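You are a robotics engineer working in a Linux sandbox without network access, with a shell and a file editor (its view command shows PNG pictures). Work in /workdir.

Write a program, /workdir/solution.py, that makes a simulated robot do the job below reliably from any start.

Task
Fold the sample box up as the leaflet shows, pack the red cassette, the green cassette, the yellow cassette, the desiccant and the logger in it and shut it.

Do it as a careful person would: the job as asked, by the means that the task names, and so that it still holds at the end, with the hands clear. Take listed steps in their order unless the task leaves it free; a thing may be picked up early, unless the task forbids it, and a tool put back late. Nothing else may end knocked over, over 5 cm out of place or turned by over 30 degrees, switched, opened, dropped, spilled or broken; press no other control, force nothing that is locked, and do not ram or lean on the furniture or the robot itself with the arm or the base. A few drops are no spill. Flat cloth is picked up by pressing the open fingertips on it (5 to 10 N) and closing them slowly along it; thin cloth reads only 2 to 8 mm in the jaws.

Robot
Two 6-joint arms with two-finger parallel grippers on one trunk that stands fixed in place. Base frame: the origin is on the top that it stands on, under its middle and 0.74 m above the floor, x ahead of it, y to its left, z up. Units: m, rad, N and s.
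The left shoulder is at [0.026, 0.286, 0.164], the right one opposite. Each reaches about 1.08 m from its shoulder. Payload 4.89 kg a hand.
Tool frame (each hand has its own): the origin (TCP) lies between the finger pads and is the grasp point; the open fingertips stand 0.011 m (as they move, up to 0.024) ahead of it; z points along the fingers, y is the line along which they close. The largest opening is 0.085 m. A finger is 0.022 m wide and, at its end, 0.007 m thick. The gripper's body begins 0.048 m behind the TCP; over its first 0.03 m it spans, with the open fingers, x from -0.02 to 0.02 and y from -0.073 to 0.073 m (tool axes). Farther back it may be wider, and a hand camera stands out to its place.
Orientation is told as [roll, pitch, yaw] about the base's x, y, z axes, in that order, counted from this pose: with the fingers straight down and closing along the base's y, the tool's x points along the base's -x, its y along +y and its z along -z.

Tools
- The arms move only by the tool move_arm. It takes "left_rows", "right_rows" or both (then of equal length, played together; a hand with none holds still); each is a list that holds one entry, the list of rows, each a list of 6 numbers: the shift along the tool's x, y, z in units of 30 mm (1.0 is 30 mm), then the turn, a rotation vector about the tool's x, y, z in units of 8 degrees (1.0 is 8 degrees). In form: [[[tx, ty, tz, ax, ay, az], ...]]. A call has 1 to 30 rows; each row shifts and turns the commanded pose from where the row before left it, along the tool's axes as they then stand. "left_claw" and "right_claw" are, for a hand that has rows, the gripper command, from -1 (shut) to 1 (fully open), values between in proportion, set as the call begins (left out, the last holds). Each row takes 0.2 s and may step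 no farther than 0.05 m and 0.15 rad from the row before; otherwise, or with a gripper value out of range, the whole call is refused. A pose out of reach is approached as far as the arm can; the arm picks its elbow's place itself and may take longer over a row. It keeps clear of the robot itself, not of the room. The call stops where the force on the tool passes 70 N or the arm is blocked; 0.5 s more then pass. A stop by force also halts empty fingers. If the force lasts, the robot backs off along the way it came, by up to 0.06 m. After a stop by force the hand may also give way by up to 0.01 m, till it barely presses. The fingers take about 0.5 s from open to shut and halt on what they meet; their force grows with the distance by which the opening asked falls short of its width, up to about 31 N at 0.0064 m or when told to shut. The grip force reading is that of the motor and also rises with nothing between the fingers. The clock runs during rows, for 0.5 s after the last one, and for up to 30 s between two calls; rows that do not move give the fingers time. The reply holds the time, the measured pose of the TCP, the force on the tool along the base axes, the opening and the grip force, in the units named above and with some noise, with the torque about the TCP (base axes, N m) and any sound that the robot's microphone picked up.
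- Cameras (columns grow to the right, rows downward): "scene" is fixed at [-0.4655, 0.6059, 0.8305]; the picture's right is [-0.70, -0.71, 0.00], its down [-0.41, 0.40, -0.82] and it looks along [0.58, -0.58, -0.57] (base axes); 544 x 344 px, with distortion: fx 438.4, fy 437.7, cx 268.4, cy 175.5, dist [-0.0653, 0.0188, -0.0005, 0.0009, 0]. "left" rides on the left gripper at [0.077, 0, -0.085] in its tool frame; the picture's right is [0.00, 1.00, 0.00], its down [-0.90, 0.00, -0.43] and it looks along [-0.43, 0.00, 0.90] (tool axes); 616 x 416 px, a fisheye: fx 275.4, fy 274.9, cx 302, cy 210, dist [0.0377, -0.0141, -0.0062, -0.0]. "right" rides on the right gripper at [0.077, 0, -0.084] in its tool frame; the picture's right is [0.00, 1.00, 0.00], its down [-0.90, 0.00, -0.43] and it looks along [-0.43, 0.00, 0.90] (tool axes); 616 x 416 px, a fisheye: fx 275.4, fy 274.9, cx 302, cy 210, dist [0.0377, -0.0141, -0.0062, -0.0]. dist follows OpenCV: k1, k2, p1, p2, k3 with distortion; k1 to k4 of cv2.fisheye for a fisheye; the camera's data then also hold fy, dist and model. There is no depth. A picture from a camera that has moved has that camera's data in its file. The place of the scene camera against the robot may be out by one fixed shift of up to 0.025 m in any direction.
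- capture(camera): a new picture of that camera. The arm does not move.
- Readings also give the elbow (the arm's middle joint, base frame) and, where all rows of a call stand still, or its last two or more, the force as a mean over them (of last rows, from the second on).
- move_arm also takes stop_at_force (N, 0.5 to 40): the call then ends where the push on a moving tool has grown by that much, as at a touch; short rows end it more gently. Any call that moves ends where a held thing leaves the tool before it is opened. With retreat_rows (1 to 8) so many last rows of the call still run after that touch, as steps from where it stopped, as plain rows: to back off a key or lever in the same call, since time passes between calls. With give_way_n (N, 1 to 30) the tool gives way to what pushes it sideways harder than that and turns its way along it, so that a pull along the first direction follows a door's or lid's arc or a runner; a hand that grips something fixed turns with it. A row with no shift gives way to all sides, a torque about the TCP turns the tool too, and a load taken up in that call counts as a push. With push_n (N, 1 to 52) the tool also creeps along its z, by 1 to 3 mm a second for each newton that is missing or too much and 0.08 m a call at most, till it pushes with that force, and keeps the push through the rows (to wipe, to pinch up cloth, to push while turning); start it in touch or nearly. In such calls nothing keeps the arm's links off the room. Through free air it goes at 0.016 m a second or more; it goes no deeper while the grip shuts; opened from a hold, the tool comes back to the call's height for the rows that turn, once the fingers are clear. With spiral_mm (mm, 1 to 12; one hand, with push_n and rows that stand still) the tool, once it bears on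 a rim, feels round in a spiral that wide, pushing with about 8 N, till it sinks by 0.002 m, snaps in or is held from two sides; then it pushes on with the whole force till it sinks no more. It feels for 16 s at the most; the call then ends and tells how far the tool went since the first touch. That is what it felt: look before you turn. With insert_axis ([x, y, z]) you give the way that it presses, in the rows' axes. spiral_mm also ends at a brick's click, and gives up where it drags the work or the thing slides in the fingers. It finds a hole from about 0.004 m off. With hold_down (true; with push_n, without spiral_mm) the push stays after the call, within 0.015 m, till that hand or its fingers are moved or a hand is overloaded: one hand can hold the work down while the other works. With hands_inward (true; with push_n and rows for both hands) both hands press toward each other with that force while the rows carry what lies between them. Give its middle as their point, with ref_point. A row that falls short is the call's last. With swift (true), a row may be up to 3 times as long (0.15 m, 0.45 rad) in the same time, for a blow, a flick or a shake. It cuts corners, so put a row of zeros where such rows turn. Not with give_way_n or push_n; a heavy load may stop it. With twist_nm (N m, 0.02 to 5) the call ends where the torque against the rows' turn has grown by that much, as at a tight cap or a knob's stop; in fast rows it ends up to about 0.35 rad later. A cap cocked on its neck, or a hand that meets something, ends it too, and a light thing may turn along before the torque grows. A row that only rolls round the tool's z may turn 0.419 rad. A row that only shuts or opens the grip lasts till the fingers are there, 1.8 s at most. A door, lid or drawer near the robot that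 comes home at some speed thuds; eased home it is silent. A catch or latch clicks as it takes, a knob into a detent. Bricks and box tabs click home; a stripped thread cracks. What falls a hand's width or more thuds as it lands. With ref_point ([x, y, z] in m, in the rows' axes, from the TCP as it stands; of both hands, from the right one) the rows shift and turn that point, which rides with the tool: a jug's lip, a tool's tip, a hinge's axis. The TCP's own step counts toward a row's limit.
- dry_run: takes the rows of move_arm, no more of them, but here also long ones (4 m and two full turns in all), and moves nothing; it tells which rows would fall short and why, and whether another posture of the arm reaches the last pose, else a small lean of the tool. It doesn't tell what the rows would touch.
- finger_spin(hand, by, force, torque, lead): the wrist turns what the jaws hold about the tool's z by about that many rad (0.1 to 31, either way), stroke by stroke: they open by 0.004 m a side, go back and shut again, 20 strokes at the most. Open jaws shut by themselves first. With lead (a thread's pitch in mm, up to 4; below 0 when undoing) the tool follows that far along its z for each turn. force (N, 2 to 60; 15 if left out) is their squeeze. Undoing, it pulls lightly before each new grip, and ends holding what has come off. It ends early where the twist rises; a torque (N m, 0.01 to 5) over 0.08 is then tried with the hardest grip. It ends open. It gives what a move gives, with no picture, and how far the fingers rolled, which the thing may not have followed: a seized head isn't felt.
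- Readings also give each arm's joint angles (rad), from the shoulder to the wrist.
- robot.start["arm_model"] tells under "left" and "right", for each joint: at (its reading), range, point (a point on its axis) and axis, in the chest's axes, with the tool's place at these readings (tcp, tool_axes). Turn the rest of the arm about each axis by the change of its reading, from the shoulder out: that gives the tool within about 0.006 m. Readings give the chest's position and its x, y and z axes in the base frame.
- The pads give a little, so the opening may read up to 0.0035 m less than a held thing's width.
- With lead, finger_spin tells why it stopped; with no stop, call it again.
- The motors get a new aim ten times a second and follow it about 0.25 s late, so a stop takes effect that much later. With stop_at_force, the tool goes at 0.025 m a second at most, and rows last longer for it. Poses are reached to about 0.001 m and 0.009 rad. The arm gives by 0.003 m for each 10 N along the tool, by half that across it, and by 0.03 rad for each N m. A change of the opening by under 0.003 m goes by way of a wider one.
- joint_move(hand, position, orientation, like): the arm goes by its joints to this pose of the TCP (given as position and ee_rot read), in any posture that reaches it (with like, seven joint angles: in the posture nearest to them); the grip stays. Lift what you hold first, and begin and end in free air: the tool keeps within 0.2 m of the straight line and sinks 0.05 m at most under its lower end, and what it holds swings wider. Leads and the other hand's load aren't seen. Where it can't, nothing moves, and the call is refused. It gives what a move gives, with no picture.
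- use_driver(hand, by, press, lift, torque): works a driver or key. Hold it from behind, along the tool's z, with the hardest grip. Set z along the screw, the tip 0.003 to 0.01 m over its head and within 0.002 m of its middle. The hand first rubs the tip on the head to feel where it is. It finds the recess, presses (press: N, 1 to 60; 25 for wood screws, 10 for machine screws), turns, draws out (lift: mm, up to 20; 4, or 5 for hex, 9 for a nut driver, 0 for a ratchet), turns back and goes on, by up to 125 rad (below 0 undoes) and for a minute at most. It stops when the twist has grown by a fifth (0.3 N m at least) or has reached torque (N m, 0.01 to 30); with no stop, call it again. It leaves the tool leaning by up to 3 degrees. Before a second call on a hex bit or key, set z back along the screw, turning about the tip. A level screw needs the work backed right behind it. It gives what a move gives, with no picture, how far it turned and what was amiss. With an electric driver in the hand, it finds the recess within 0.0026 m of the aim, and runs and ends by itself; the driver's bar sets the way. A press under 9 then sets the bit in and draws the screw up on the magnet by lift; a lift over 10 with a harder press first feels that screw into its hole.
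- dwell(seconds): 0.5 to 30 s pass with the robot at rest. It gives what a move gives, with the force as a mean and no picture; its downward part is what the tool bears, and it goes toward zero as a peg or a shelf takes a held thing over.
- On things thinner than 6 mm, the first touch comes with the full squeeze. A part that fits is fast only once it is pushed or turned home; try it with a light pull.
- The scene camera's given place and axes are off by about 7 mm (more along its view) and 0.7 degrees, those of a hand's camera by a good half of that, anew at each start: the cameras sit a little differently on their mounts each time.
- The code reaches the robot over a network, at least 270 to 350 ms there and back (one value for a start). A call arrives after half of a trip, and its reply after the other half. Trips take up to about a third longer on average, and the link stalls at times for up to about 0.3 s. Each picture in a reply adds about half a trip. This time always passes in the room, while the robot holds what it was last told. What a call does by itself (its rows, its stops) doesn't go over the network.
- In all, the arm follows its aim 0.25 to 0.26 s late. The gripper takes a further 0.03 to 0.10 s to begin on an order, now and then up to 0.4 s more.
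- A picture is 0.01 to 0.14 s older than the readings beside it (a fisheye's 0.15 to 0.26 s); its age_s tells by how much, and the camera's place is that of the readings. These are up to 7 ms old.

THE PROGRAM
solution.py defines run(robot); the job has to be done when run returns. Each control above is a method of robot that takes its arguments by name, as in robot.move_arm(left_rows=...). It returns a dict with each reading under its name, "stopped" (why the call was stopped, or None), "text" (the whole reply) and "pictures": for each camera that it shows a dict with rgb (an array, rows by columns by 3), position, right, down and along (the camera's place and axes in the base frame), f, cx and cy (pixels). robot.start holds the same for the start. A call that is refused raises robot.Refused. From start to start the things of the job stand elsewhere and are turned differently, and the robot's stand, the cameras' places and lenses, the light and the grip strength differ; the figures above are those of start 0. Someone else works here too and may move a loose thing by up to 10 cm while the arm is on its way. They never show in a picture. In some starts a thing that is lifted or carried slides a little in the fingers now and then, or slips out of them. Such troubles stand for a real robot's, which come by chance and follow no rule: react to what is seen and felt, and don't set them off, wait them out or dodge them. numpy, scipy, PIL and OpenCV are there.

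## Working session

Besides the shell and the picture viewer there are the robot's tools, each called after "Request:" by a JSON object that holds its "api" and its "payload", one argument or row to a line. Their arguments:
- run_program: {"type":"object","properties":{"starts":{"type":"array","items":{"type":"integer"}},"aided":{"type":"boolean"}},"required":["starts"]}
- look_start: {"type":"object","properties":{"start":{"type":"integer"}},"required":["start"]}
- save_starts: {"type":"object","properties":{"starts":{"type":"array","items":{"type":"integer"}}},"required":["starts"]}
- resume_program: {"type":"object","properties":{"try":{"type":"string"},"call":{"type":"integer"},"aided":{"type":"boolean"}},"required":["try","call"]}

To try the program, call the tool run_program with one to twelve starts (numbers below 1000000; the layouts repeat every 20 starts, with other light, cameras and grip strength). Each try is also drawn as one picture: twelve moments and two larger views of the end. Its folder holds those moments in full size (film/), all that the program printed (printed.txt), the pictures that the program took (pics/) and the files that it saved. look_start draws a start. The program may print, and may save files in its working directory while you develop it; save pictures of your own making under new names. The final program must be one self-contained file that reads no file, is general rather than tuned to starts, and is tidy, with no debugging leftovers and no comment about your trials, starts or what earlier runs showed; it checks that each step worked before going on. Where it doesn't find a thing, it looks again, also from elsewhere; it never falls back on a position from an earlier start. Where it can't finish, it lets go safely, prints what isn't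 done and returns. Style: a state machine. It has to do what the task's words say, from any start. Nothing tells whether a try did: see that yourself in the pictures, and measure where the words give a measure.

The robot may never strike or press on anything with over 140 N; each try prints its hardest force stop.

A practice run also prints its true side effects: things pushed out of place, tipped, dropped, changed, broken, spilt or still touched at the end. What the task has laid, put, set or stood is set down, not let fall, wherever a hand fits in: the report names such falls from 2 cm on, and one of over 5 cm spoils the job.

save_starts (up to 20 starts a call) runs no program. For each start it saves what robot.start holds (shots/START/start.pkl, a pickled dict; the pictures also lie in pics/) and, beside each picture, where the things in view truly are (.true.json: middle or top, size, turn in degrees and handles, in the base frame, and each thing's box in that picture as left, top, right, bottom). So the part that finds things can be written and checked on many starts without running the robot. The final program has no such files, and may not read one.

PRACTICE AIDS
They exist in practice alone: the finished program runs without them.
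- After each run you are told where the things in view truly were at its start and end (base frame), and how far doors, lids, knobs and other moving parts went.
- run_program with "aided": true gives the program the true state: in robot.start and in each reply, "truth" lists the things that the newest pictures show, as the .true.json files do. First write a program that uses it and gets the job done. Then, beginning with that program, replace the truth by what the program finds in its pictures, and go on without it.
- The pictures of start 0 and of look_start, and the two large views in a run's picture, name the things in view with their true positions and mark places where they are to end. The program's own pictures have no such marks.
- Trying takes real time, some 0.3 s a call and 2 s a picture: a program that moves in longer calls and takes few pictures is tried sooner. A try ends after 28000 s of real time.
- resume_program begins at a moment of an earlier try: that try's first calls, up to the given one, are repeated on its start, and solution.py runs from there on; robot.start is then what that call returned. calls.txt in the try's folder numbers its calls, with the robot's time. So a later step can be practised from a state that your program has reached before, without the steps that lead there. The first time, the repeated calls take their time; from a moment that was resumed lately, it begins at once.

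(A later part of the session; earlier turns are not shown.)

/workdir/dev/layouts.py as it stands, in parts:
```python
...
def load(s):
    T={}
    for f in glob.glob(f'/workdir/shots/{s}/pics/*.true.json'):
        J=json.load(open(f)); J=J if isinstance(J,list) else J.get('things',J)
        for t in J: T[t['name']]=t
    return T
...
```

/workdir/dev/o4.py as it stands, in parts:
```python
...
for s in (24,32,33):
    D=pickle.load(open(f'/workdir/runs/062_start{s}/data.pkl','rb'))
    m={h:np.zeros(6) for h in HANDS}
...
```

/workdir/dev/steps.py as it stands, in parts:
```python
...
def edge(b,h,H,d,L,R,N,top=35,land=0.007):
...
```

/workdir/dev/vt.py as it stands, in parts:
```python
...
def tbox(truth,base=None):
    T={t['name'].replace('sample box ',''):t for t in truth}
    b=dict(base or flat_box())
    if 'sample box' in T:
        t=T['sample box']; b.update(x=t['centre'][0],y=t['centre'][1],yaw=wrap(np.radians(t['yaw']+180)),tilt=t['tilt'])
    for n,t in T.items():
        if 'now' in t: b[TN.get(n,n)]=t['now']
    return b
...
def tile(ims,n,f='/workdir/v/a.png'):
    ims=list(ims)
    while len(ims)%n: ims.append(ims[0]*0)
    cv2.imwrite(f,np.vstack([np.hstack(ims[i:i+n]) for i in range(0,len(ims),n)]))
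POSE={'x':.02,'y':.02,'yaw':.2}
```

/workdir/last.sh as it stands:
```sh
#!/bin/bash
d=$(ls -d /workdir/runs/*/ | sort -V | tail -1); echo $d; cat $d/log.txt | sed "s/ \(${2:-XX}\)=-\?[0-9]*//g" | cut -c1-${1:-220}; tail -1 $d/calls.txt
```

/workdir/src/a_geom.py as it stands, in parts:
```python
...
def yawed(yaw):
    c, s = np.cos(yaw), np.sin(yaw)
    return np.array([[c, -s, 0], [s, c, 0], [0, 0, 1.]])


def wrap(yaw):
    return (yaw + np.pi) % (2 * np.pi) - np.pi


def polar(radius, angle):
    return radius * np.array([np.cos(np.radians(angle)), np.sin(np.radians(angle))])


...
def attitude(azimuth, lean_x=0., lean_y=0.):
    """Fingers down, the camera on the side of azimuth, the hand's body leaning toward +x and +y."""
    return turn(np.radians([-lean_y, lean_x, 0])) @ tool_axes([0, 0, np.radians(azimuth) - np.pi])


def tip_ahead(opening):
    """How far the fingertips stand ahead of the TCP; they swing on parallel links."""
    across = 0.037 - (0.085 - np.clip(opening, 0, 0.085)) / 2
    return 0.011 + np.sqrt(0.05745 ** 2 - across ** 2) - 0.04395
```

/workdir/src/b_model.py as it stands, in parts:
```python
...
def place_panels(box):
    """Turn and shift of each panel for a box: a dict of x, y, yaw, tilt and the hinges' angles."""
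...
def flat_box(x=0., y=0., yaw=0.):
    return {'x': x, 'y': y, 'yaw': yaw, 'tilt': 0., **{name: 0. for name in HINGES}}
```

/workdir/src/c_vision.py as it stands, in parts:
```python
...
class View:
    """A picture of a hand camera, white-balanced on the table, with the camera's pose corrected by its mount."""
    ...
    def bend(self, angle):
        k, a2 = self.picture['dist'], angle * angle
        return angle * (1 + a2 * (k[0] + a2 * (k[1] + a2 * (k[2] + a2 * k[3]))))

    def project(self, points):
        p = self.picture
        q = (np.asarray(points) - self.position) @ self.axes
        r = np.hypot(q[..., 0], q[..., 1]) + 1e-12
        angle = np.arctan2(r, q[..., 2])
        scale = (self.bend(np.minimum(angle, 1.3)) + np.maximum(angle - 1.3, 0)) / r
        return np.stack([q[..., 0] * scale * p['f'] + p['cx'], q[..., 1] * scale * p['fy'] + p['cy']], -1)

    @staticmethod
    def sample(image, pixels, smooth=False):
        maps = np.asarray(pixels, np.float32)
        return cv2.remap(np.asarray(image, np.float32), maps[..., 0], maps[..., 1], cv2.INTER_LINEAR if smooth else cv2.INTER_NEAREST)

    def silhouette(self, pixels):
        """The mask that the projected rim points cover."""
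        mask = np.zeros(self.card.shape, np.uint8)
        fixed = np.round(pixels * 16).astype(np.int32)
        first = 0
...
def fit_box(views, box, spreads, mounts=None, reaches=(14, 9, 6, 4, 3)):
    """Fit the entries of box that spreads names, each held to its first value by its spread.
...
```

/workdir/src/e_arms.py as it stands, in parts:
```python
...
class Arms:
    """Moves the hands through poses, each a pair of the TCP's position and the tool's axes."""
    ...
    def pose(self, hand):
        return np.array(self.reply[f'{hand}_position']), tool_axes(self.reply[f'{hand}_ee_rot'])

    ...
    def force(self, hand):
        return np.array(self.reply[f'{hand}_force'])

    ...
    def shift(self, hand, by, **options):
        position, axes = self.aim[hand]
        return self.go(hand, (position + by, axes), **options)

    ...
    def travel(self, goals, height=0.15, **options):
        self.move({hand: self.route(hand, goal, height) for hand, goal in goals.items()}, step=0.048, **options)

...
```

View /workdir/v/a.png

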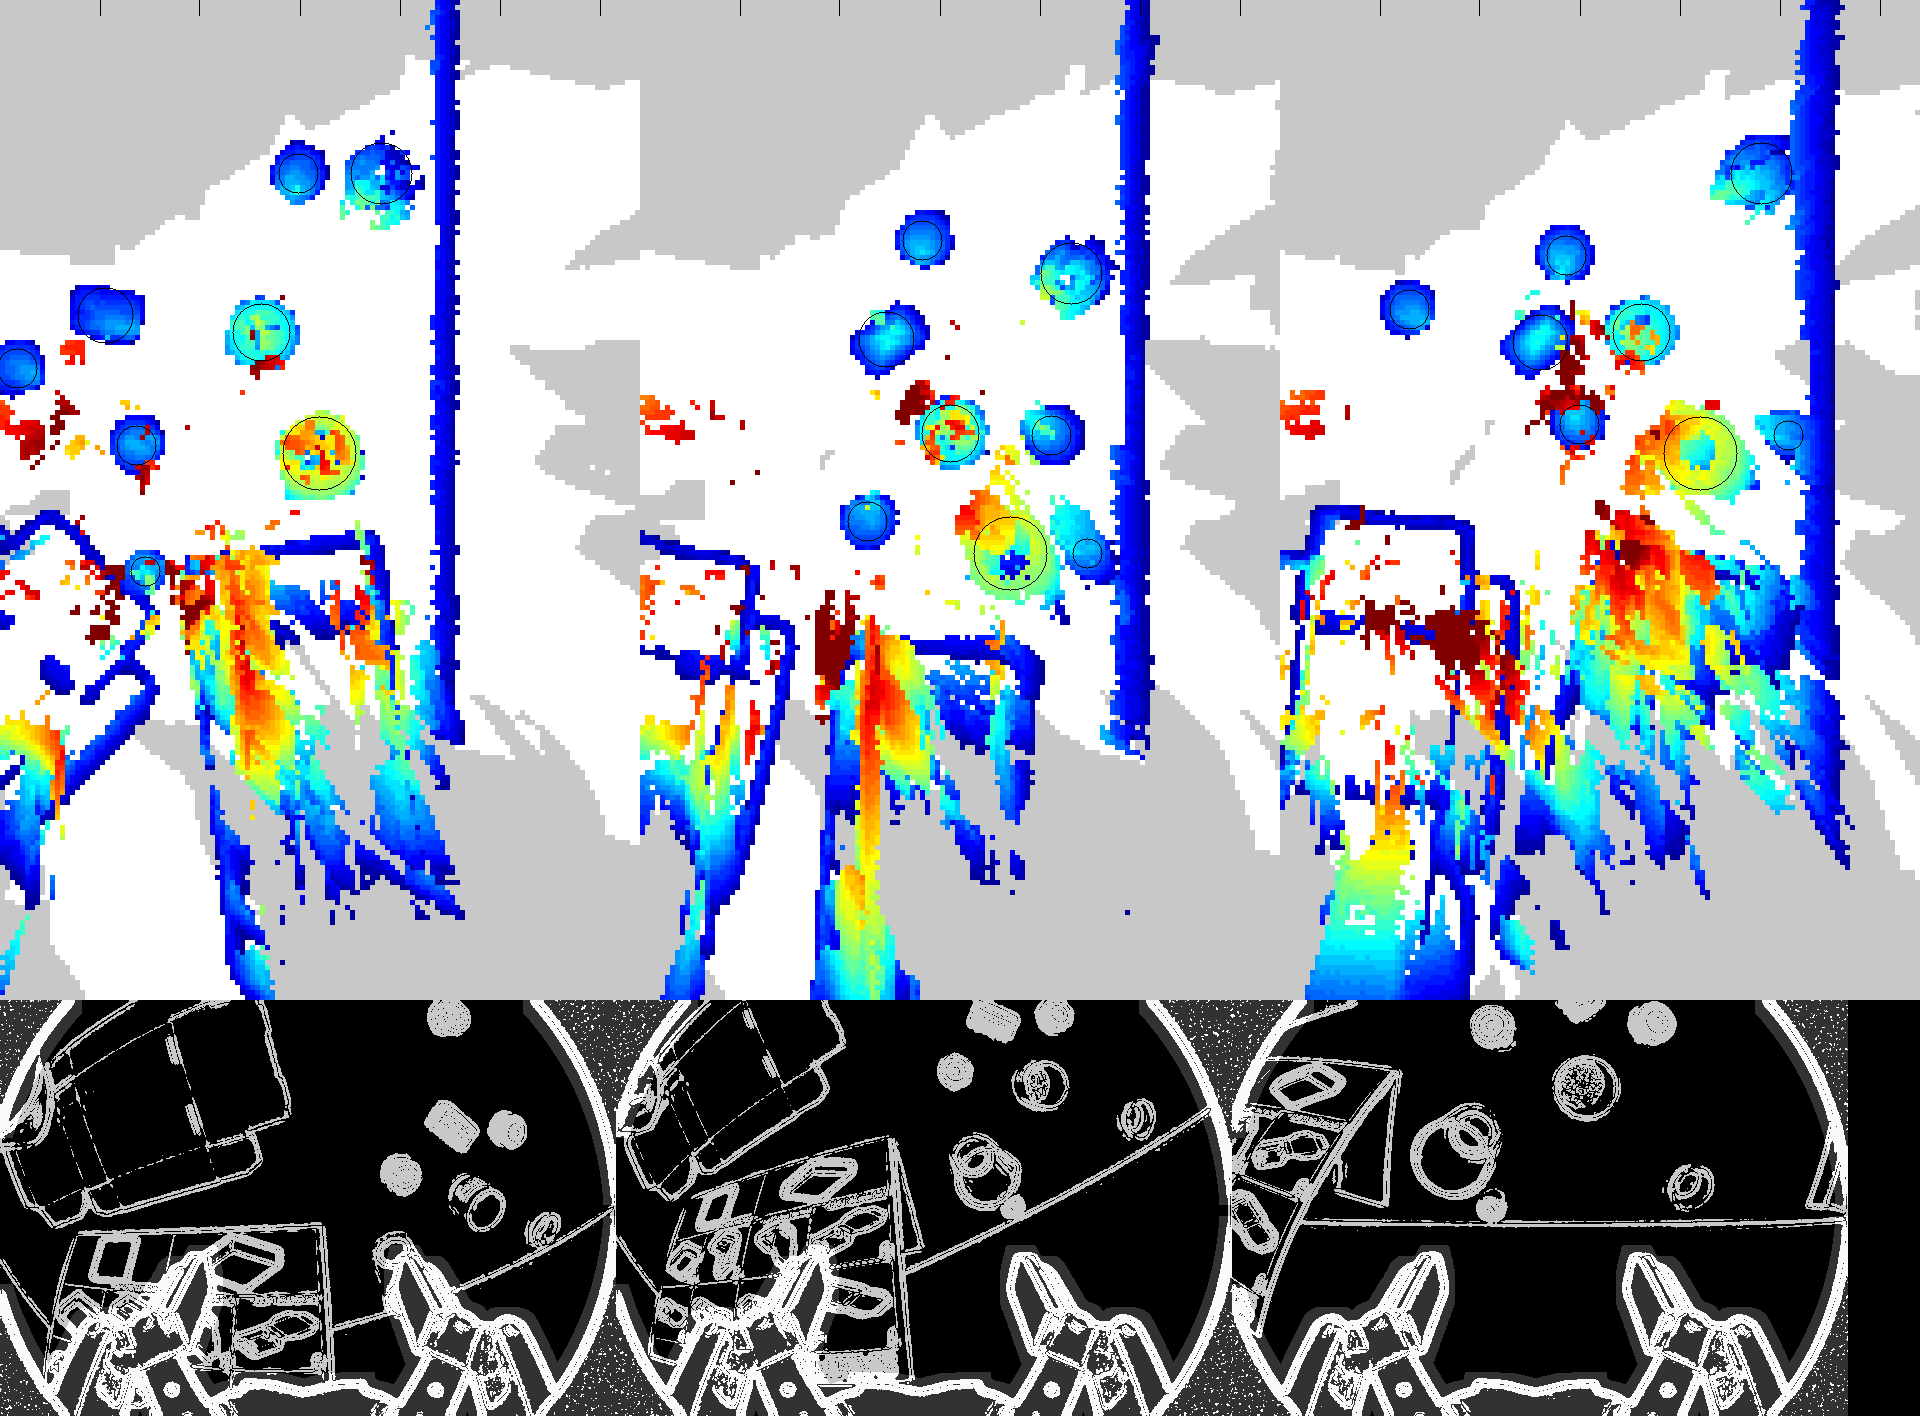

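```bash
cd /workdir && cat > solution.py <<'EOF'
import glob,pickle
exec(''.join(open(f).read() for f in sorted(glob.glob('/workdir/src/[a-e]_*.py'))))
def run(robot):
    a=Arms(robot); f=open('log.txt','w')
    P=lambda x,y,z,*t:(np.array([x,y,z]),attitude(*t))
    a.travel({'left':P(0.4,0.2,0.3,180),'right':P(0.28,-0.2,0.35,-90)},0.38,openings={'left':0.045,'right':0.085})
    for t,z in (((180,-35),0.2),((180,0),0.2),((180,-10),0.2),((90,0),0.2),((135,0),0.2),((180,0),0.12)):
        a.travel({'left':P(0.43,0.22,z,*t)},0.2)
        r=a.go('left',P(0.62,0.22,z,*t),touch=4)
        print(t,r,a.pose('left')[0],a.tip('left'),a.force('left'),a.reply['left_wrist_torque'],a.reply['stopped'],file=f,flush=True)
        if t==(180,0) and z==0.2: robot.capture(camera='scene')['pictures']['scene']['rgb']
        a.shift('left',np.array([-0.05,0,0]))
EOF
```

```text
(no output)
```

Request:
{"api": "run_program", "payload": {
  "starts": [24],
  "aided": true
}}

```text
start 24: the program ran to its end; ended at 57 s after 20 calls; force stops 0; side effects: none; picture: runs/063_start24/film.png
truly, at the start (base frame, m): sample box middle [0.066, -0.204, 0.002], turned 135.0 degrees; red cassette middle [0.115, 0.13, 0.016], turned -46.0 degrees; sample box inside top [0.065, -0.206, 0.003], turned 135.0 degrees; green cassette middle [0.396, 0.325, 0.016], turned -2.0 degrees; yellow cassette middle [0.235, 0.053, 0.016], turned 36.0 degrees; desiccant middle [0.243, -0.073, 0.015], turned 76.0 degrees; logger middle [0.203, 0.183, 0.01], turned 169.0 degrees; salt pot middle [0.359, 0.165, 0.03], turned -79.0 degrees; spare beaker middle [0.418, 0.045, 0.048], turned -93.0 degrees; leaflet middle [0.405, -0.261, 0.133], turned -83.0 degrees; weighing dish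 middle [0.479, 0.325, 0.012], turned -95.0 degrees; sample box left front ear middle [0.221, -0.199, 0.002], turned to -0.0 degrees (shut 90.0, open 0.0); sample box inner wall middle [0.184, -0.085, 0.002], turned to -0.0 degrees (shut 90.0, open 0.0); sample box wall top middle [0.165, -0.105, 0.002], turned to -0.0 degrees (shut 90.0, open 0.0); sample box front wall middle [0.145, -0.125, 0.002], turned to -0.0 degrees (shut 90.0, open 0.0)
truly, at the end (base frame, m): sample box middle [0.066, -0.204, 0.002], turned 135.0 degrees; red cassette middle [0.115, 0.13, 0.016], turned -46.0 degrees; sample box inside top [0.065, -0.206, 0.003], turned 135.0 degrees; green cassette middle [0.396, 0.325, 0.016], turned -2.0 degrees; yellow cassette middle [0.235, 0.053, 0.016], turned 36.0 degrees; desiccant middle [0.243, -0.073, 0.015], turned 76.0 degrees; logger middle [0.203, 0.183, 0.01], turned 169.0 degrees; salt pot middle [0.359, 0.165, 0.03], turned -79.0 degrees; weighing dish middle [0.479, 0.325, 0.012], turned -95.0 degrees; spare beaker middle [0.418, 0.045, 0.048], turned -93.0 degrees; leaflet middle [0.405, -0.261, 0.133], turned -83.0 degrees; sample box left front ear middle [0.221, -0.199, 0.002], turned to -0.0 degrees (shut 90.0, open 0.0); sample box wall top middle [0.165, -0.105, 0.002], turned to -0.0 degrees (shut 90.0, open 0.0); sample box inner wall middle [0.184, -0.085, 0.002], turned to -0.0 degrees (shut 90.0, open 0.0); sample box front wall middle [0.145, -0.125, 0.002], turned to -0.0 degrees (shut 90.0, open 0.0); sample box left side middle [0.142, -0.279, 0.002], turned to -0.0 degrees (shut 90.0, open 0.0)
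truly, parts that move: sample box left front ear turns from 90 (shut) to 0 (open) degrees: -0 at the start, -0 to -0 on the way, -0 at the end; sample box inner wall turns from 90 (shut) to 0 (open) degrees: -0 at the start, -0 to -0 on the way, -0 at the end; sample box wall top turns from 90 (shut) to 0 (open) degrees: -0 at the start, -0 to -0 on the way, -0 at the end; sample box front wall turns from 90 (shut) to 0 (open) degrees: -0 at the start, -0 to -0 on the way, -0 at the end; sample box left side turns from 90 (shut) to 0 (open) degrees: -0 at the start, -0 to -0 on the way, -0 at the end
```

```bash
cd /workdir && ./last.sh 330
```

```text
/workdir/runs/063_start24/
(180, -35) True [0.5287 0.2216 0.2013] [0.54127042 0.2216     0.18335273] [-1.9  0.   1.4] [-0.04, -0.03, -0.01] stopped in row 3 (left hand): the force on the tool changed by as much as was asked; the commanded pose now lies on the row's line, as far along as the tool got
(180, 0) True [0.4974 0.2215 0.1993] [0.49748773 0.22145635 0.17738857] [-0.2  0.  -0.4] [-0.02, -0.02, 0.03] stopped in row 2 (left hand): the force on the tool changed by as much as was asked; the commanded pose now lies on the row's line, as far along as the tool got
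(180, -10) True [0.5123 0.2187 0.199 ] [0.51609342 0.2187     0.17741922] [-0.6 -0.4  0.6] [0.01, -0.06, -0.03] stopped in row 3 (left hand): the force on the tool changed by as much as was asked; the commanded pose now lies on the row's line, as far along as the tool got
(90, 0) True [0.4825 0.2218 0.1992] [0.48245619 0.22184383 0.17728844] [-0.8 -0.4 -0.2] [-0.01, -0.04, 0.04] stopped in row 2 (left hand): the force on the tool changed by as much as was asked; the commanded pose now lies on the row's line, as far along as the tool got
(135, 0) True [0.4938 0.2187 0.2024] [0.4938     0.2187     0.18048836] [ 0.3 -0.2  0.7] [0.02, -0.03, 0.0] stopped in row 2 (left hand): the force on the tool changed by as much as was asked; the commanded pose now lies on the row's line, as far along as the tool got
(180, 0) True [0.4973 0.2189 0.1197] [0.49740947 0.21885596 0.09778867] [-0.6 -0.3  0.3] [-0.01, -0.1, 0.03] stopped in row 2 (left hand): the force on the tool changed by as much as was asked; the commanded pose now lies on the row's line, as far along as the tool got
20 56.9 s move_arm
```

```bash
cd /workdir && cat > solution.py <<'EOF'
import glob,pickle
exec(''.join(open(f).read() for f in sorted(glob.glob('/workdir/src/[a-e]_*.py'))))
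def run(robot):
    a=Arms(robot); f=open('log.txt','w')
    P=lambda x,y,z,*t:(np.array([x,y,z]),attitude(*t))
    a.travel({'left':P(0.3,0.045,0.3,90),'right':P(0.28,-0.25,0.35,-90)},0.38,openings={'left':0.045,'right':0.085})
    c=[0.418,0.045]
    for az,d in ((0,0.105),(0,0.095),(0,0.085),(0,0.07),(0,0.055),(0,0.04),(0,0.03),(0,0.018),(90,0.07),(90,0.06),(90,0.05),(90,0.04)):
        x=c[0]-0.038-d
        a.travel({'left':P(x,c[1],0.13,az)},0.13)
        for t in a.reply['truth']:
            if 'beaker' in t['name']: c=t['centre']
        a.go('left',P(c[0]-0.038-d,c[1],0.09,az))
        r=a.go('left',P(c[0]-0.038-d,c[1],0.025,az),touch=2,step=0.002)
        print(az,d,r,'behind TCP',round(0.095-a.pose('left')[0][2],4),c,a.force('left'),file=f,flush=True)
        a.shift('left',np.array([0,0,0.05]))
EOF
sed -i 's/0.025,az),touch/0.0235,az),touch/' solution.py
```

```text
(no output)
```

Request:
{"api": "run_program", "payload": {
  "starts": [24],
  "aided": true
}}

```text
start 24: the program ran to its end; ended at 159 s after 59 calls; force stops 0; side effects: none; picture: runs/064_start24/film.png
truly, at the start (base frame, m): sample box middle [0.066, -0.204, 0.002], turned 135.0 degrees; red cassette middle [0.115, 0.13, 0.016], turned -46.0 degrees; sample box inside top [0.065, -0.206, 0.003], turned 135.0 degrees; green cassette middle [0.396, 0.325, 0.016], turned -2.0 degrees; yellow cassette middle [0.235, 0.053, 0.016], turned 36.0 degrees; desiccant middle [0.243, -0.073, 0.015], turned 76.0 degrees; logger middle [0.203, 0.183, 0.01], turned 169.0 degrees; salt pot middle [0.359, 0.165, 0.03], turned -79.0 degrees; spare beaker middle [0.418, 0.045, 0.048], turned -93.0 degrees; leaflet middle [0.405, -0.261, 0.133], turned -83.0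 degrees; weighing dish middle [0.479, 0.325, 0.012], turned -95.0 degrees; sample box left front ear middle [0.221, -0.199, 0.002], turned to -0.0 degrees (shut 90.0, open 0.0); sample box inner wall middle [0.184, -0.085, 0.002], turned to -0.0 degrees (shut 90.0, open 0.0); sample box wall top middle [0.165, -0.105, 0.002], turned to -0.0 degrees (shut 90.0, open 0.0); sample box front wall middle [0.145, -0.125, 0.002], turned to -0.0 degrees (shut 90.0, open 0.0)
truly, at the end (base frame, m): sample box middle [0.066, -0.204, 0.002], turned 135.0 degrees; red cassette middle [0.115, 0.13, 0.016], turned -46.0 degrees; sample box inside top [0.065, -0.206, 0.003], turned 135.0 degrees; green cassette middle [0.396, 0.325, 0.016], turned -2.0 degrees; yellow cassette middle [0.235, 0.053, 0.016], turned 36.0 degrees; desiccant middle [0.243, -0.073, 0.015], turned 76.0 degrees; logger middle [0.203, 0.183, 0.01], turned 169.0 degrees; spare beaker middle [0.423, 0.045, 0.048], turned -93.0 degrees; salt pot middle [0.359, 0.165, 0.03], turned -79.0 degrees; sample box inner wall middle [0.184, -0.085, 0.002], turned to -0.0 degrees (shut 90.0, open 0.0); sample box wall top middle [0.165, -0.105, 0.002], turned to -0.0 degrees (shut 90.0, open 0.0); sample box front wall middle [0.145, -0.125, 0.002], turned to -0.0 degrees (shut 90.0, open 0.0); leaflet middle [0.405, -0.261, 0.133], turned -83.0 degrees; sample box left front ear middle [0.221, -0.199, 0.002], turned to -0.0 degrees (shut 90.0, open 0.0); sample box right front ear middle [0.069, -0.05, 0.002], turned to -0.0 degrees (shut 90.0, open 0.0); weighing dish middle [0.479, 0.325, 0.012], turned -95.0 degrees
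truly, parts that move: sample box left front ear turns from 90 (shut) to 0 (open) degrees: -0 at the start, -0 to -0 on the way, -0 at the end; sample box inner wall turns from 90 (shut) to 0 (open) degrees: -0 at the start, -0 to -0 on the way, -0 at the end; sample box wall top turns from 90 (shut) to 0 (open) degrees: -0 at the start, -0 to -0 on the way, -0 at the end; sample box front wall turns from 90 (shut) to 0 (open) degrees: -0 at the start, -0 to -0 on the way, -0 at the end; sample box left side turns from 90 (shut) to 0 (open) degrees: -0 at the start, -0 to -0 on the way, -0 at the end; sample box right front ear turns from 90 (shut) to 0 (open) degrees: -0 at the start, -0 to -0 on the way, -0 at the end; sample box right side turns from 90 (shut) to 0 (open) degrees: 0 at the start, 0 to 0 on the way, 0 at the end
```

```bash
cd /workdir && ./last.sh 330
```

```text
/workdir/runs/064_start24/
0 0.105 True behind TCP 0.0731 [0.418, 0.045, 0.048] [1.1 0.4 0.1]
0 0.095 True behind TCP 0.0732 [0.418, 0.045, 0.048] [0.  0.6 0.8]
0 0.085 False behind TCP 0.0721 [0.418, 0.045, 0.048] [0.7 0.2 0. ]
0 0.07 True behind TCP 0.0732 [0.418, 0.045, 0.048] [-0.3 -1.1  1.5]
0 0.055 False behind TCP 0.073 [0.418, 0.045, 0.048] [ 0.2 -0.2  0.5]
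0 0.04 True behind TCP 0.0731 [0.418, 0.045, 0.048] [-0.2 -0.2  0.4]
0 0.03 True behind TCP 0.0732 [0.418, 0.045, 0.048] [0.  0.4 1.4]
0 0.018 False behind TCP 0.072 [0.418, 0.045, 0.048] [ 0.3 -0.2 -0.5]
90 0.07 True behind TCP 0.0731 [0.418, 0.045, 0.048] [-0.5  0.2 -1.1]
90 0.06 False behind TCP 0.0724 [0.418, 0.045, 0.048] [0.8 0.8 0.2]
90 0.05 True behind TCP 0.0241 [0.423, 0.045, 0.048] [-0.1  0.9  0.5]
90 0.04 True behind TCP 0.0194 [0.423, 0.045, 0.048] [-1.3 -0.1  0.8]
59 159.2 s move_arm
```

```bash
cd /workdir/src && python - <<'EOF'
s=open('c_vision.py').read()
s=s.replace('''    @staticmethod
    def sample(''','''    def on_level(self, pixel, height):
        """The point at this height that a pixel shows."""
        p = self.picture
        u = np.array([(pixel[0] - p['cx']) / p['f'], (pixel[1] - p['cy']) / p['fy']])
        bent = angle = np.linalg.norm(u) + 1e-9
        for _ in range(5):
            angle += bent - self.bend(angle)
        ray = self.axes @ np.r_[u / bent * np.sin(angle), np.cos(angle)]
        return self.position + ray * (self.position[2] - height) / max(-ray[2], 0.05)

    @staticmethod
    def sample(''')
s+='''def search_box(views, box, shift, swing):
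    """The pose within shift (m) and swing (rad) of box at which its panels and surroundings best match."""
    level = {**box, 'x': 0., 'y': 0., 'yaw': 0.}
    inside = []
    for name, (R, t) in place_panels(level).items():
        points = RIMS[name][0][::3]
        middle = points.mean(0)
        inside += [(middle + (points - middle) * k) @ R.T + t for k in (0.5, 0.85)]
    inside = np.vstack(inside)
    ground = np.mgrid[-0.2:0.2:0.016, -0.4:0.26:0.016, 0:1:2].reshape(3, -1).T
    gap = np.min(np.linalg.norm(ground[:, None, :2] - inside[:, :2], axis=2) - 0.7 * inside[:, 2], axis=1)
    points = np.vstack([inside, ground[(gap > 0.022) & (gap < 0.05)]])
    sign = np.where(np.arange(len(points)) < len(inside), 1 / len(inside), -1 / (len(points) - len(inside)))
    offsets = np.mgrid[-shift:shift + 1e-6:0.012, -shift:shift + 1e-6:0.012, 0:1:2].reshape(3, -1).T + [box['x'], box['y'], 0]
    best = (-np.inf, box)
    for yaw in box['yaw'] + np.arange(-swing, swing + 1e-6, np.radians(6)):
        placed = offsets[:, None] + points @ yawed(yaw).T
        score = sum(view.sample(view.card.astype(np.float32) - view.table, view.project(placed)) for view in views) @ sign
        k = np.argmax(score)
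        if score[k] > best[0]:
            best = (score[k], {**box, 'x': offsets[k, 0], 'y': offsets[k, 1], 'yaw': wrap(yaw)})
    return best[1]


'''
open('c_vision.py','w').write(s)
EOF
cat > d_items.py <<'EOF'
# ---------------------------------------------------------------- the things on the table

def drum(radius, low, high):
    ring = np.array([polar(radius, angle) for angle in range(0, 360, 15)])
    return np.array([[*point, z] for point in ring for z in (low, high)])


def block(length, width, height):
    return np.array([[x * length / 2, y * width / 2, z] for x in (-1, 1) for y in (-1, 1) for z in (0, height)])


class Item:
    """A thing to pack: the hue and shape of its coloured part, its size, and its place in the box."""

    def __init__(self, name, hue, shape, width, height, slot, oblong=False):
        self.name, self.hue, self.shape, self.width, self.height = name, hue, shape, width, height
        self.slot, self.oblong = slot, oblong
        self.place, self.yaw = None, 0.

    def mask(self, view):
        hue, saturation, _ = cv2.split(cv2.cvtColor(cv2.GaussianBlur(view.rgb, (0, 0), 0.6), cv2.COLOR_RGB2HSV))
        middle, spread, vivid = self.hue
        mask = (np.abs((hue - middle + 180) % 360 - 180) < spread) & (saturation > vivid) & (view.light > 0.13)
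        return ndimage.binary_fill_holes(cv2.morphologyEx(mask.astype(np.uint8), cv2.MORPH_CLOSE, np.ones((3, 3), np.uint8)))

    def overlap(self, view, blob, place, yaw, level):
        """Shift the shape till its picture is centred on the blob; returns how well they cover each other, and where."""
        middle = level + self.shape[:, 2].mean()
        target = view.on_level(blob.mean(0), middle)
        corner = blob.min(0) - 20
        seen = np.zeros(np.ptp(blob, axis=0)[::-1] + 41, bool)
        seen[tuple((blob - corner).T[::-1])] = True
        for _ in range(2):
            hull = cv2.convexHull(view.project(self.shape @ yawed(yaw).T + [*place, level]).astype(np.float32))[:, 0]
            moments = cv2.moments(hull)
            centre = np.array([moments['m10'], moments['m01']]) / max(moments['m00'], 1e-6)
            place = place + (target - view.on_level(centre, middle))[:2]
        drawn = cv2.fillConvexPoly(np.zeros(seen.shape, np.uint8), np.round((hull - corner) * 16).astype(np.int32), 1, shift=4) > 0
        common = np.count_nonzero(drawn & seen)
        return common / (len(blob) + max(moments['m00'], common) - common), place, yaw

    def sightings(self, view, level=0.):
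        """(fit, place, yaw) for each patch of the picture that looks like this thing."""
        count, labels, stats, _ = cv2.connectedComponentsWithStats(self.mask(view).astype(np.uint8))
        found = []
        for k in range(1, count):
            if not 60 < stats[k, cv2.CC_STAT_AREA] < 30000:
                continue
            blob = np.argwhere(labels == k)[:, ::-1]
            place = view.on_level(blob.mean(0), level + self.shape[:, 2].mean())[:2]
            if not (0 < place[0] < 0.8 and -0.45 < place[1] < 0.5):
                continue
            fit = self.overlap(view, blob, place, 0., level)
            if self.oblong and fit[0] > 0.3:
                for steps in (np.arange(0, 180, 10), np.arange(-6, 7, 1.5)):
                    fit = max((self.overlap(view, blob, fit[1], fit[2] + np.radians(s), level) for s in steps), key=lambda f: f[0])
            if fit[0] > 0.55:
                found.append(fit)
        return found

    def find(self, views, level=0., near=None, within=0.03):
        """Set place and yaw to what the views agree on; tells whether the thing was seen."""
        found = [fit for view in views for fit in self.sightings(view, level)
                 if near is None or np.linalg.norm(fit[1] - near) < within]
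        if not found:
            return False
        weights, places = np.array([fit[0] for fit in found]) ** 6, np.array([fit[1] for fit in found])
        together = np.linalg.norm(places[:, None] - places, axis=2) < 0.012
        weights = weights * together[np.argmax(together @ weights)]
        self.place, self.yaw = weights @ places / weights.sum(), found[np.argmax(weights)][2]
        return True


def packing_list():
    cassette = drum(0.0205, 0, 0.027)
    return [
        Item('red cassette', (358, 16, 0.25), cassette, 0.041, 0.032, (-0.045, -0.033)),
        Item('green cassette', (140, 30, 0.2), cassette, 0.041, 0.032, (0., -0.052)),
        Item('yellow cassette', (53, 10, 0.25), cassette, 0.041, 0.032, (0.045, -0.033)),
        Item('desiccant', (26, 13, 0.3), drum(0.012, 0.03, 0.03), 0.03, 0.03, (-0.04, 0.03)),
        Item('logger', (220, 14, 0.3), block(0.056, 0.034, 0.02), 0.034, 0.02, (0.025, 0.027), oblong=True),
    ]


def contrast(view):
    """How sharply each pixel stands out from its neighbours."""
    shade = np.log(cv2.GaussianBlur(view.rgb, (0, 0), 0.7) + 10)
    return np.abs(shade - cv2.GaussianBlur(shade, (0, 0), 2.5)).max(-1)


def unhidden(views):
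    """The pixels that the hand's own dark fingers cover in none of these views."""
    own = np.max([view.light for view in views], axis=0) < 0.35
    return cv2.dilate(own.astype(np.uint8), np.ones((25, 25), np.uint8)) == 0


def find_wall(views):
    """x of the table's far edge, which is the longest line across it."""
    grid = np.moveaxis(np.mgrid[0.45:0.9:0.002, -0.1:0.45:0.005, 0:1:2][..., 0], 0, -1)
    clear = unhidden(views)
    total, count = 0, 0
    for view in views:
        pixels = view.project(grid)
        seen = view.sample(clear, pixels)
        total, count = total + seen * np.minimum(view.sample(contrast(view), pixels, True), 0.1), count + seen
    line = np.median(total / np.maximum(count, 1), axis=1)
    return grid[np.argmax(ndimage.uniform_filter1d(line, 5)), 0, 0]


class Clutter:
    """The heights of what stands on the table: where in space all views agree on an edge."""

    CELL, CORNER = 0.005, np.array([0.2, -0.35])

    def __init__(self, views, wall, items):
        self.wall = wall
        grid = np.moveaxis(np.mgrid[self.CORNER[0]:wall:self.CELL, self.CORNER[1]:0.55:self.CELL, 0:0.28:self.CELL], 0, -1)
        points = grid.reshape(-1, *grid.shape[2:]).astype(np.float32)
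        clear = unhidden(views)
        seen, agreed = np.zeros((2, *points.shape[:2]), int)
        for view in views:
            pixels = view.project(points)
            away = cv2.distanceTransform((contrast(view) < 0.045).astype(np.uint8), cv2.DIST_L2, 3)
            visible = view.sample(clear, pixels) > 0
            seen += visible
            agreed += visible & (view.sample(away, pixels) <= 0.002 * view.picture['f'] / np.linalg.norm(points - view.position, axis=-1))
        solid = ((seen >= 3) & (agreed >= seen - seen // 7)).reshape(grid.shape[:3])
        groups = ndimage.label(ndimage.binary_dilation(solid))[0]
        solid &= np.isin(groups, groups[..., :20][solid[..., :20]])
        self.places = grid[:, :, 0, :2]
        self.heights = (solid * (grid[..., 2] + self.CELL)).max(-1)
        self.known = seen[:, 4].reshape(self.heights.shape) >= 3
        for item in items:
            own = np.linalg.norm(self.places - item.place, axis=-1) < item.width / 2 + (0.025 if item.oblong else 0.012)
            self.heights[own & (self.heights < 0.07)] = 0

    def obstacles(self, others):
        """Upright posts as rows of x, y, radius, height: the clutter's cells and the other items."""
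        standing = self.heights > 0.02
        cells = np.column_stack([self.places[standing], np.zeros(standing.sum()), self.heights[standing]])
        things = [[*item.place, 0.033 if item.oblong else item.width / 2, item.height] for item in others]
        return np.vstack([cells, np.reshape(things, (-1, 4))])

    def crowding(self, points, others):
        """How badly these points of the hand intrude on the wall and on what stands around."""
        posts = self.obstacles(others)
        posts = posts[np.linalg.norm(posts[:, :2] - points[:, :2].mean(0), axis=1) < 0.16]
        across = np.linalg.norm(points[:, None, :2] - posts[:, :2], axis=2) - posts[:, 2]
        gap = np.maximum(across, points[:, None, 2] - posts[:, 3]).min(axis=1, initial=1.)
        return np.mean(np.maximum(0.015 - gap, 0) ** 2) + 30 * np.mean(np.maximum(points[:, 0] - self.wall + 0.008, 0) ** 2)


def hand_outline(opening):
    """Points on the outside of the hand, in the tool's axes from the TCP."""
    half, knuckle = opening / 2, 0.051 + 0.26 * opening
    sections = [(tip_ahead(opening), 0.011, half + 0.007), (0., 0.011, half + 0.008), (-0.018, 0.014, half + 0.018),
                (-0.028, 0.018, half + 0.029), (-0.05, 0.018, knuckle), (-0.075, 0.02, knuckle)]
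    points = [[i * x, j * y, z] for z, x, y in sections for i in (-1, 0, 1) for j in (-1, -0.6, 0.6, 1)]
    points += [[*polar(0.048, angle), z] for angle in range(0, 360, 30) for z in (-0.085, -0.14)]
    return np.array(points + [[x, y, -0.08] for x in (0.06, 0.08, 0.1) for y in (-0.02, 0, 0.02)])


EOF
cd ../dev && sed -i 's/\[a-c\]/[a-d]/' vt.py && cat > o5.py <<'EOF'
from vt import *
ims=[]
for s in (24,32,33):
    D=pickle.load(open(f'/workdir/runs/062_start{s}/data.pkl','rb'))
    m={h:np.zeros(6) for h in HANDS}
    V=[View(h,p,m[h]) for t,h,p,_ in D if t=='cal']; b0=tbox(D[0][3]); t=time.time()
    g=search_box([V[0],V[3]],flat_box(0.15,-0.15),0.24,np.pi); print('search',time.time()-t,[round(g[k]-b0[k],3) for k in POSE])
    b,q,e=fit_box(V,g,POSE,m)
    V=[View(h,p,m[h]) for t,h,p,_ in D if h=='left']; t=time.time()
    T={t['name']:t for d in D for t in d[3]}
    I=packing_list()
    for it in I:
        it.find(V); c=np.array(T[it.name]['centre'][:2]); print(it.name[:6],((it.place-c)*1000).round(1),round((np.degrees(it.yaw)-T[it.name]['yaw']+90)%180-90) if it.oblong else '',' '.join(f'{f:.2f}:{np.linalg.norm(p-c)*1000:.0f}' for v in V for f,p,y in it.sightings(v)))
    w=find_wall(V[:5]); C=Clutter(V,w,I); print(w,time.time()-t)
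    H=C.heights; im=cv2.applyColorMap(np.clip(H/0.2*255,0,255).astype(np.uint8),cv2.COLORMAP_JET); im[H==0]=255; im[~C.known&(H==0)]=200
    im=cv2.resize(im.transpose(1,0,2)[::-1].copy(),None,fx=5,fy=5,interpolation=0)
    for n,t in T.items():
        if 'size' in t and 'box' not in n and n!='leaflet': cv2.circle(im,(int((t['centre'][0]-.2)*1000+2),int((.55-t['centre'][1])*1000-2)),int(t['size'][0]*500),(0,0,0),1)
    ims.append(im)
cv2.imwrite('/workdir/v/a.png',np.hstack(ims))
EOF
python o5.py
```

```text
search 9.51291561126709 [np.float64(0.024), np.float64(-0.018), np.float64(0.576)]
red ca [-2.9 -5. ]  0.57:6
green  [4.4 0.6]  0.68:4 0.57:7
yellow [ 0.9 -1.3]  0.60:5 0.64:8 0.68:4
desicc [ 1.4 -2.3]  1.00:3 1.00:6 0.91:6 0.96:2
logger [ 1.6 -2.2] 0 0.88:3 0.91:2 1.00:5 0.92:3
0.552 1.6213247776031494
search 8.997767210006714 [np.float64(0.009), np.float64(0.005), np.float64(0.035)]
red ca [ 1.8 -1.2]  0.84:4 0.73:2 0.55:6 0.65:2 0.67:3 0.57:5
green  [ 3.  -2.2]  0.60:5 0.63:4 0.57:5
yellow [0.6 0.7]  0.64:3 0.70:3 0.64:2 0.88:1 0.87:2
desicc [ 0.5 -1.8]  0.69:324 0.91:3 0.64:315 0.88:338 0.73:381 1.00:3 0.71:342 0.65:7 1.00:2 1.00:1 1.00:3 1.00:2 1.00:0
logger [ 1.2 -0.5] -2 0.93:2 0.93:2 0.91:2 0.92:1 0.95:1 0.92:0
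0.6 1.817847728729248
search 9.920404195785522 [np.float64(-0.005), np.float64(0.003), np.float64(0.0)]
red ca [-1.2  0.8]  0.56:6 0.68:3 0.65:2 0.56:6
green  [-2.2 -0.5]  0.67:1 0.56:6
yellow [-2.   1.7]  0.84:4 0.58:7 0.77:3 0.59:7 0.66:3 0.70:1 0.61:6
desicc [-0.8  0.6]  0.64:499 0.90:1 0.63:300 0.99:2 1.00:2 0.99:1 1.00:0
logger [-1.5  0.8] -3 0.93:1 0.94:3 0.95:3 0.92:2 0.95:1 0.91:2
0.648 2.113354206085205
```

View /workdir/v/a.png

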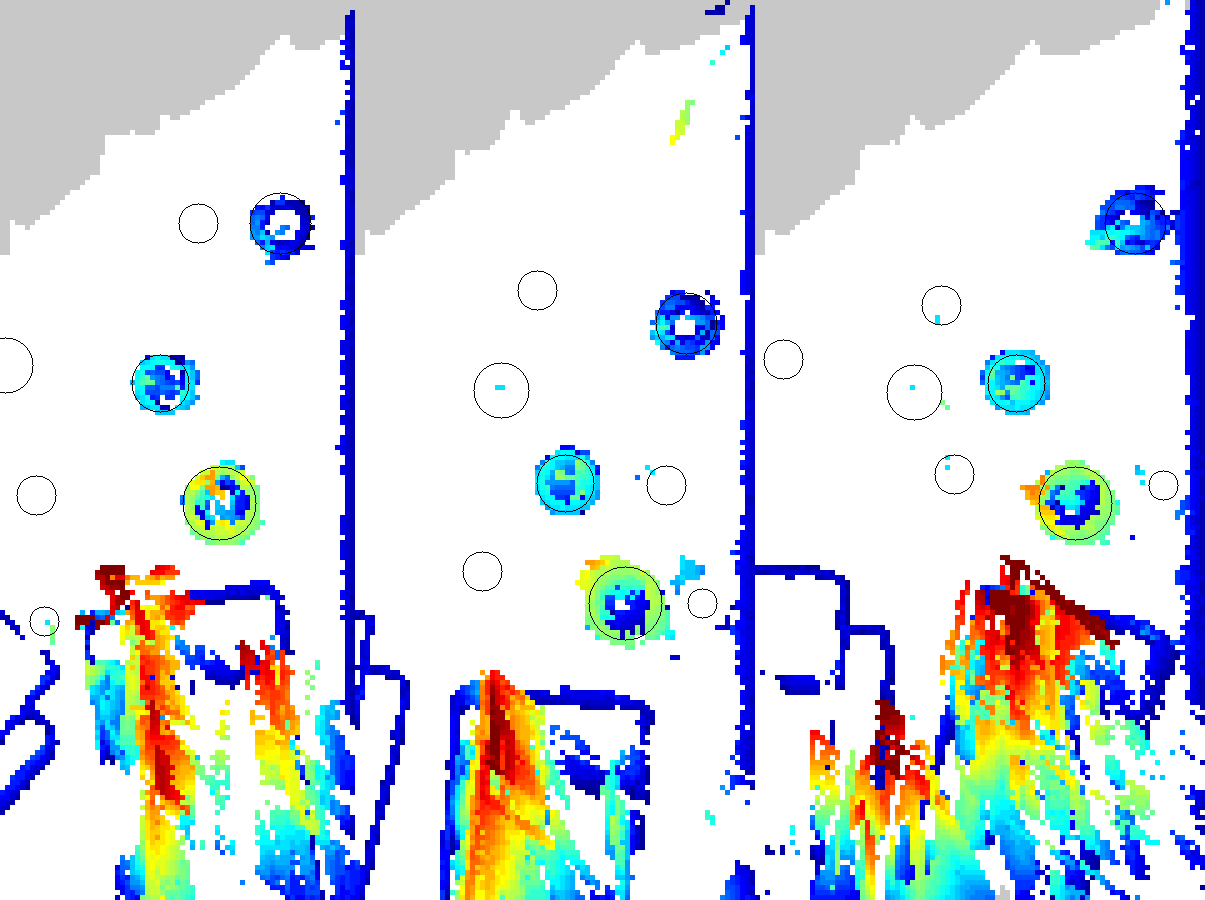

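```bash
cd /workdir/dev && cat > o6.py <<'EOF'
from vt import *
rows=[]
for s in (24,32,33):
    D=pickle.load(open(f'/workdir/runs/062_start{s}/data.pkl','rb'))
    V=[View(h,p,np.zeros(6)) for t,h,p,_ in D if t=='map']
    T={t['name']:t for d in D for t in d[3]}
    for it in packing_list()[:3]:
        c=np.array(T[it.name]['centre']); r=[]
        for v in V:
            u=v.project(c).astype(int)
            if 60<u[0]<550 and 32<u[1]<240:
                cr=lambda a:cv2.resize(a[u[1]-32:u[1]+32,u[0]-32:u[0]+32],None,fx=2.5,fy=2.5,interpolation=cv2.INTER_CUBIC)
                r+=[cr(np.clip(v.rgb[...,::-1],0,255).astype(np.uint8)),cr(np.repeat(it.mask(v)[...,None],3,2).astype(np.uint8)*255)]
        r=(r+[np.zeros((160,160,3),np.uint8)]*10)[:10]; rows+=r
tile(rows,10)
EOF
python o6.py
```

```text
(no output)
```

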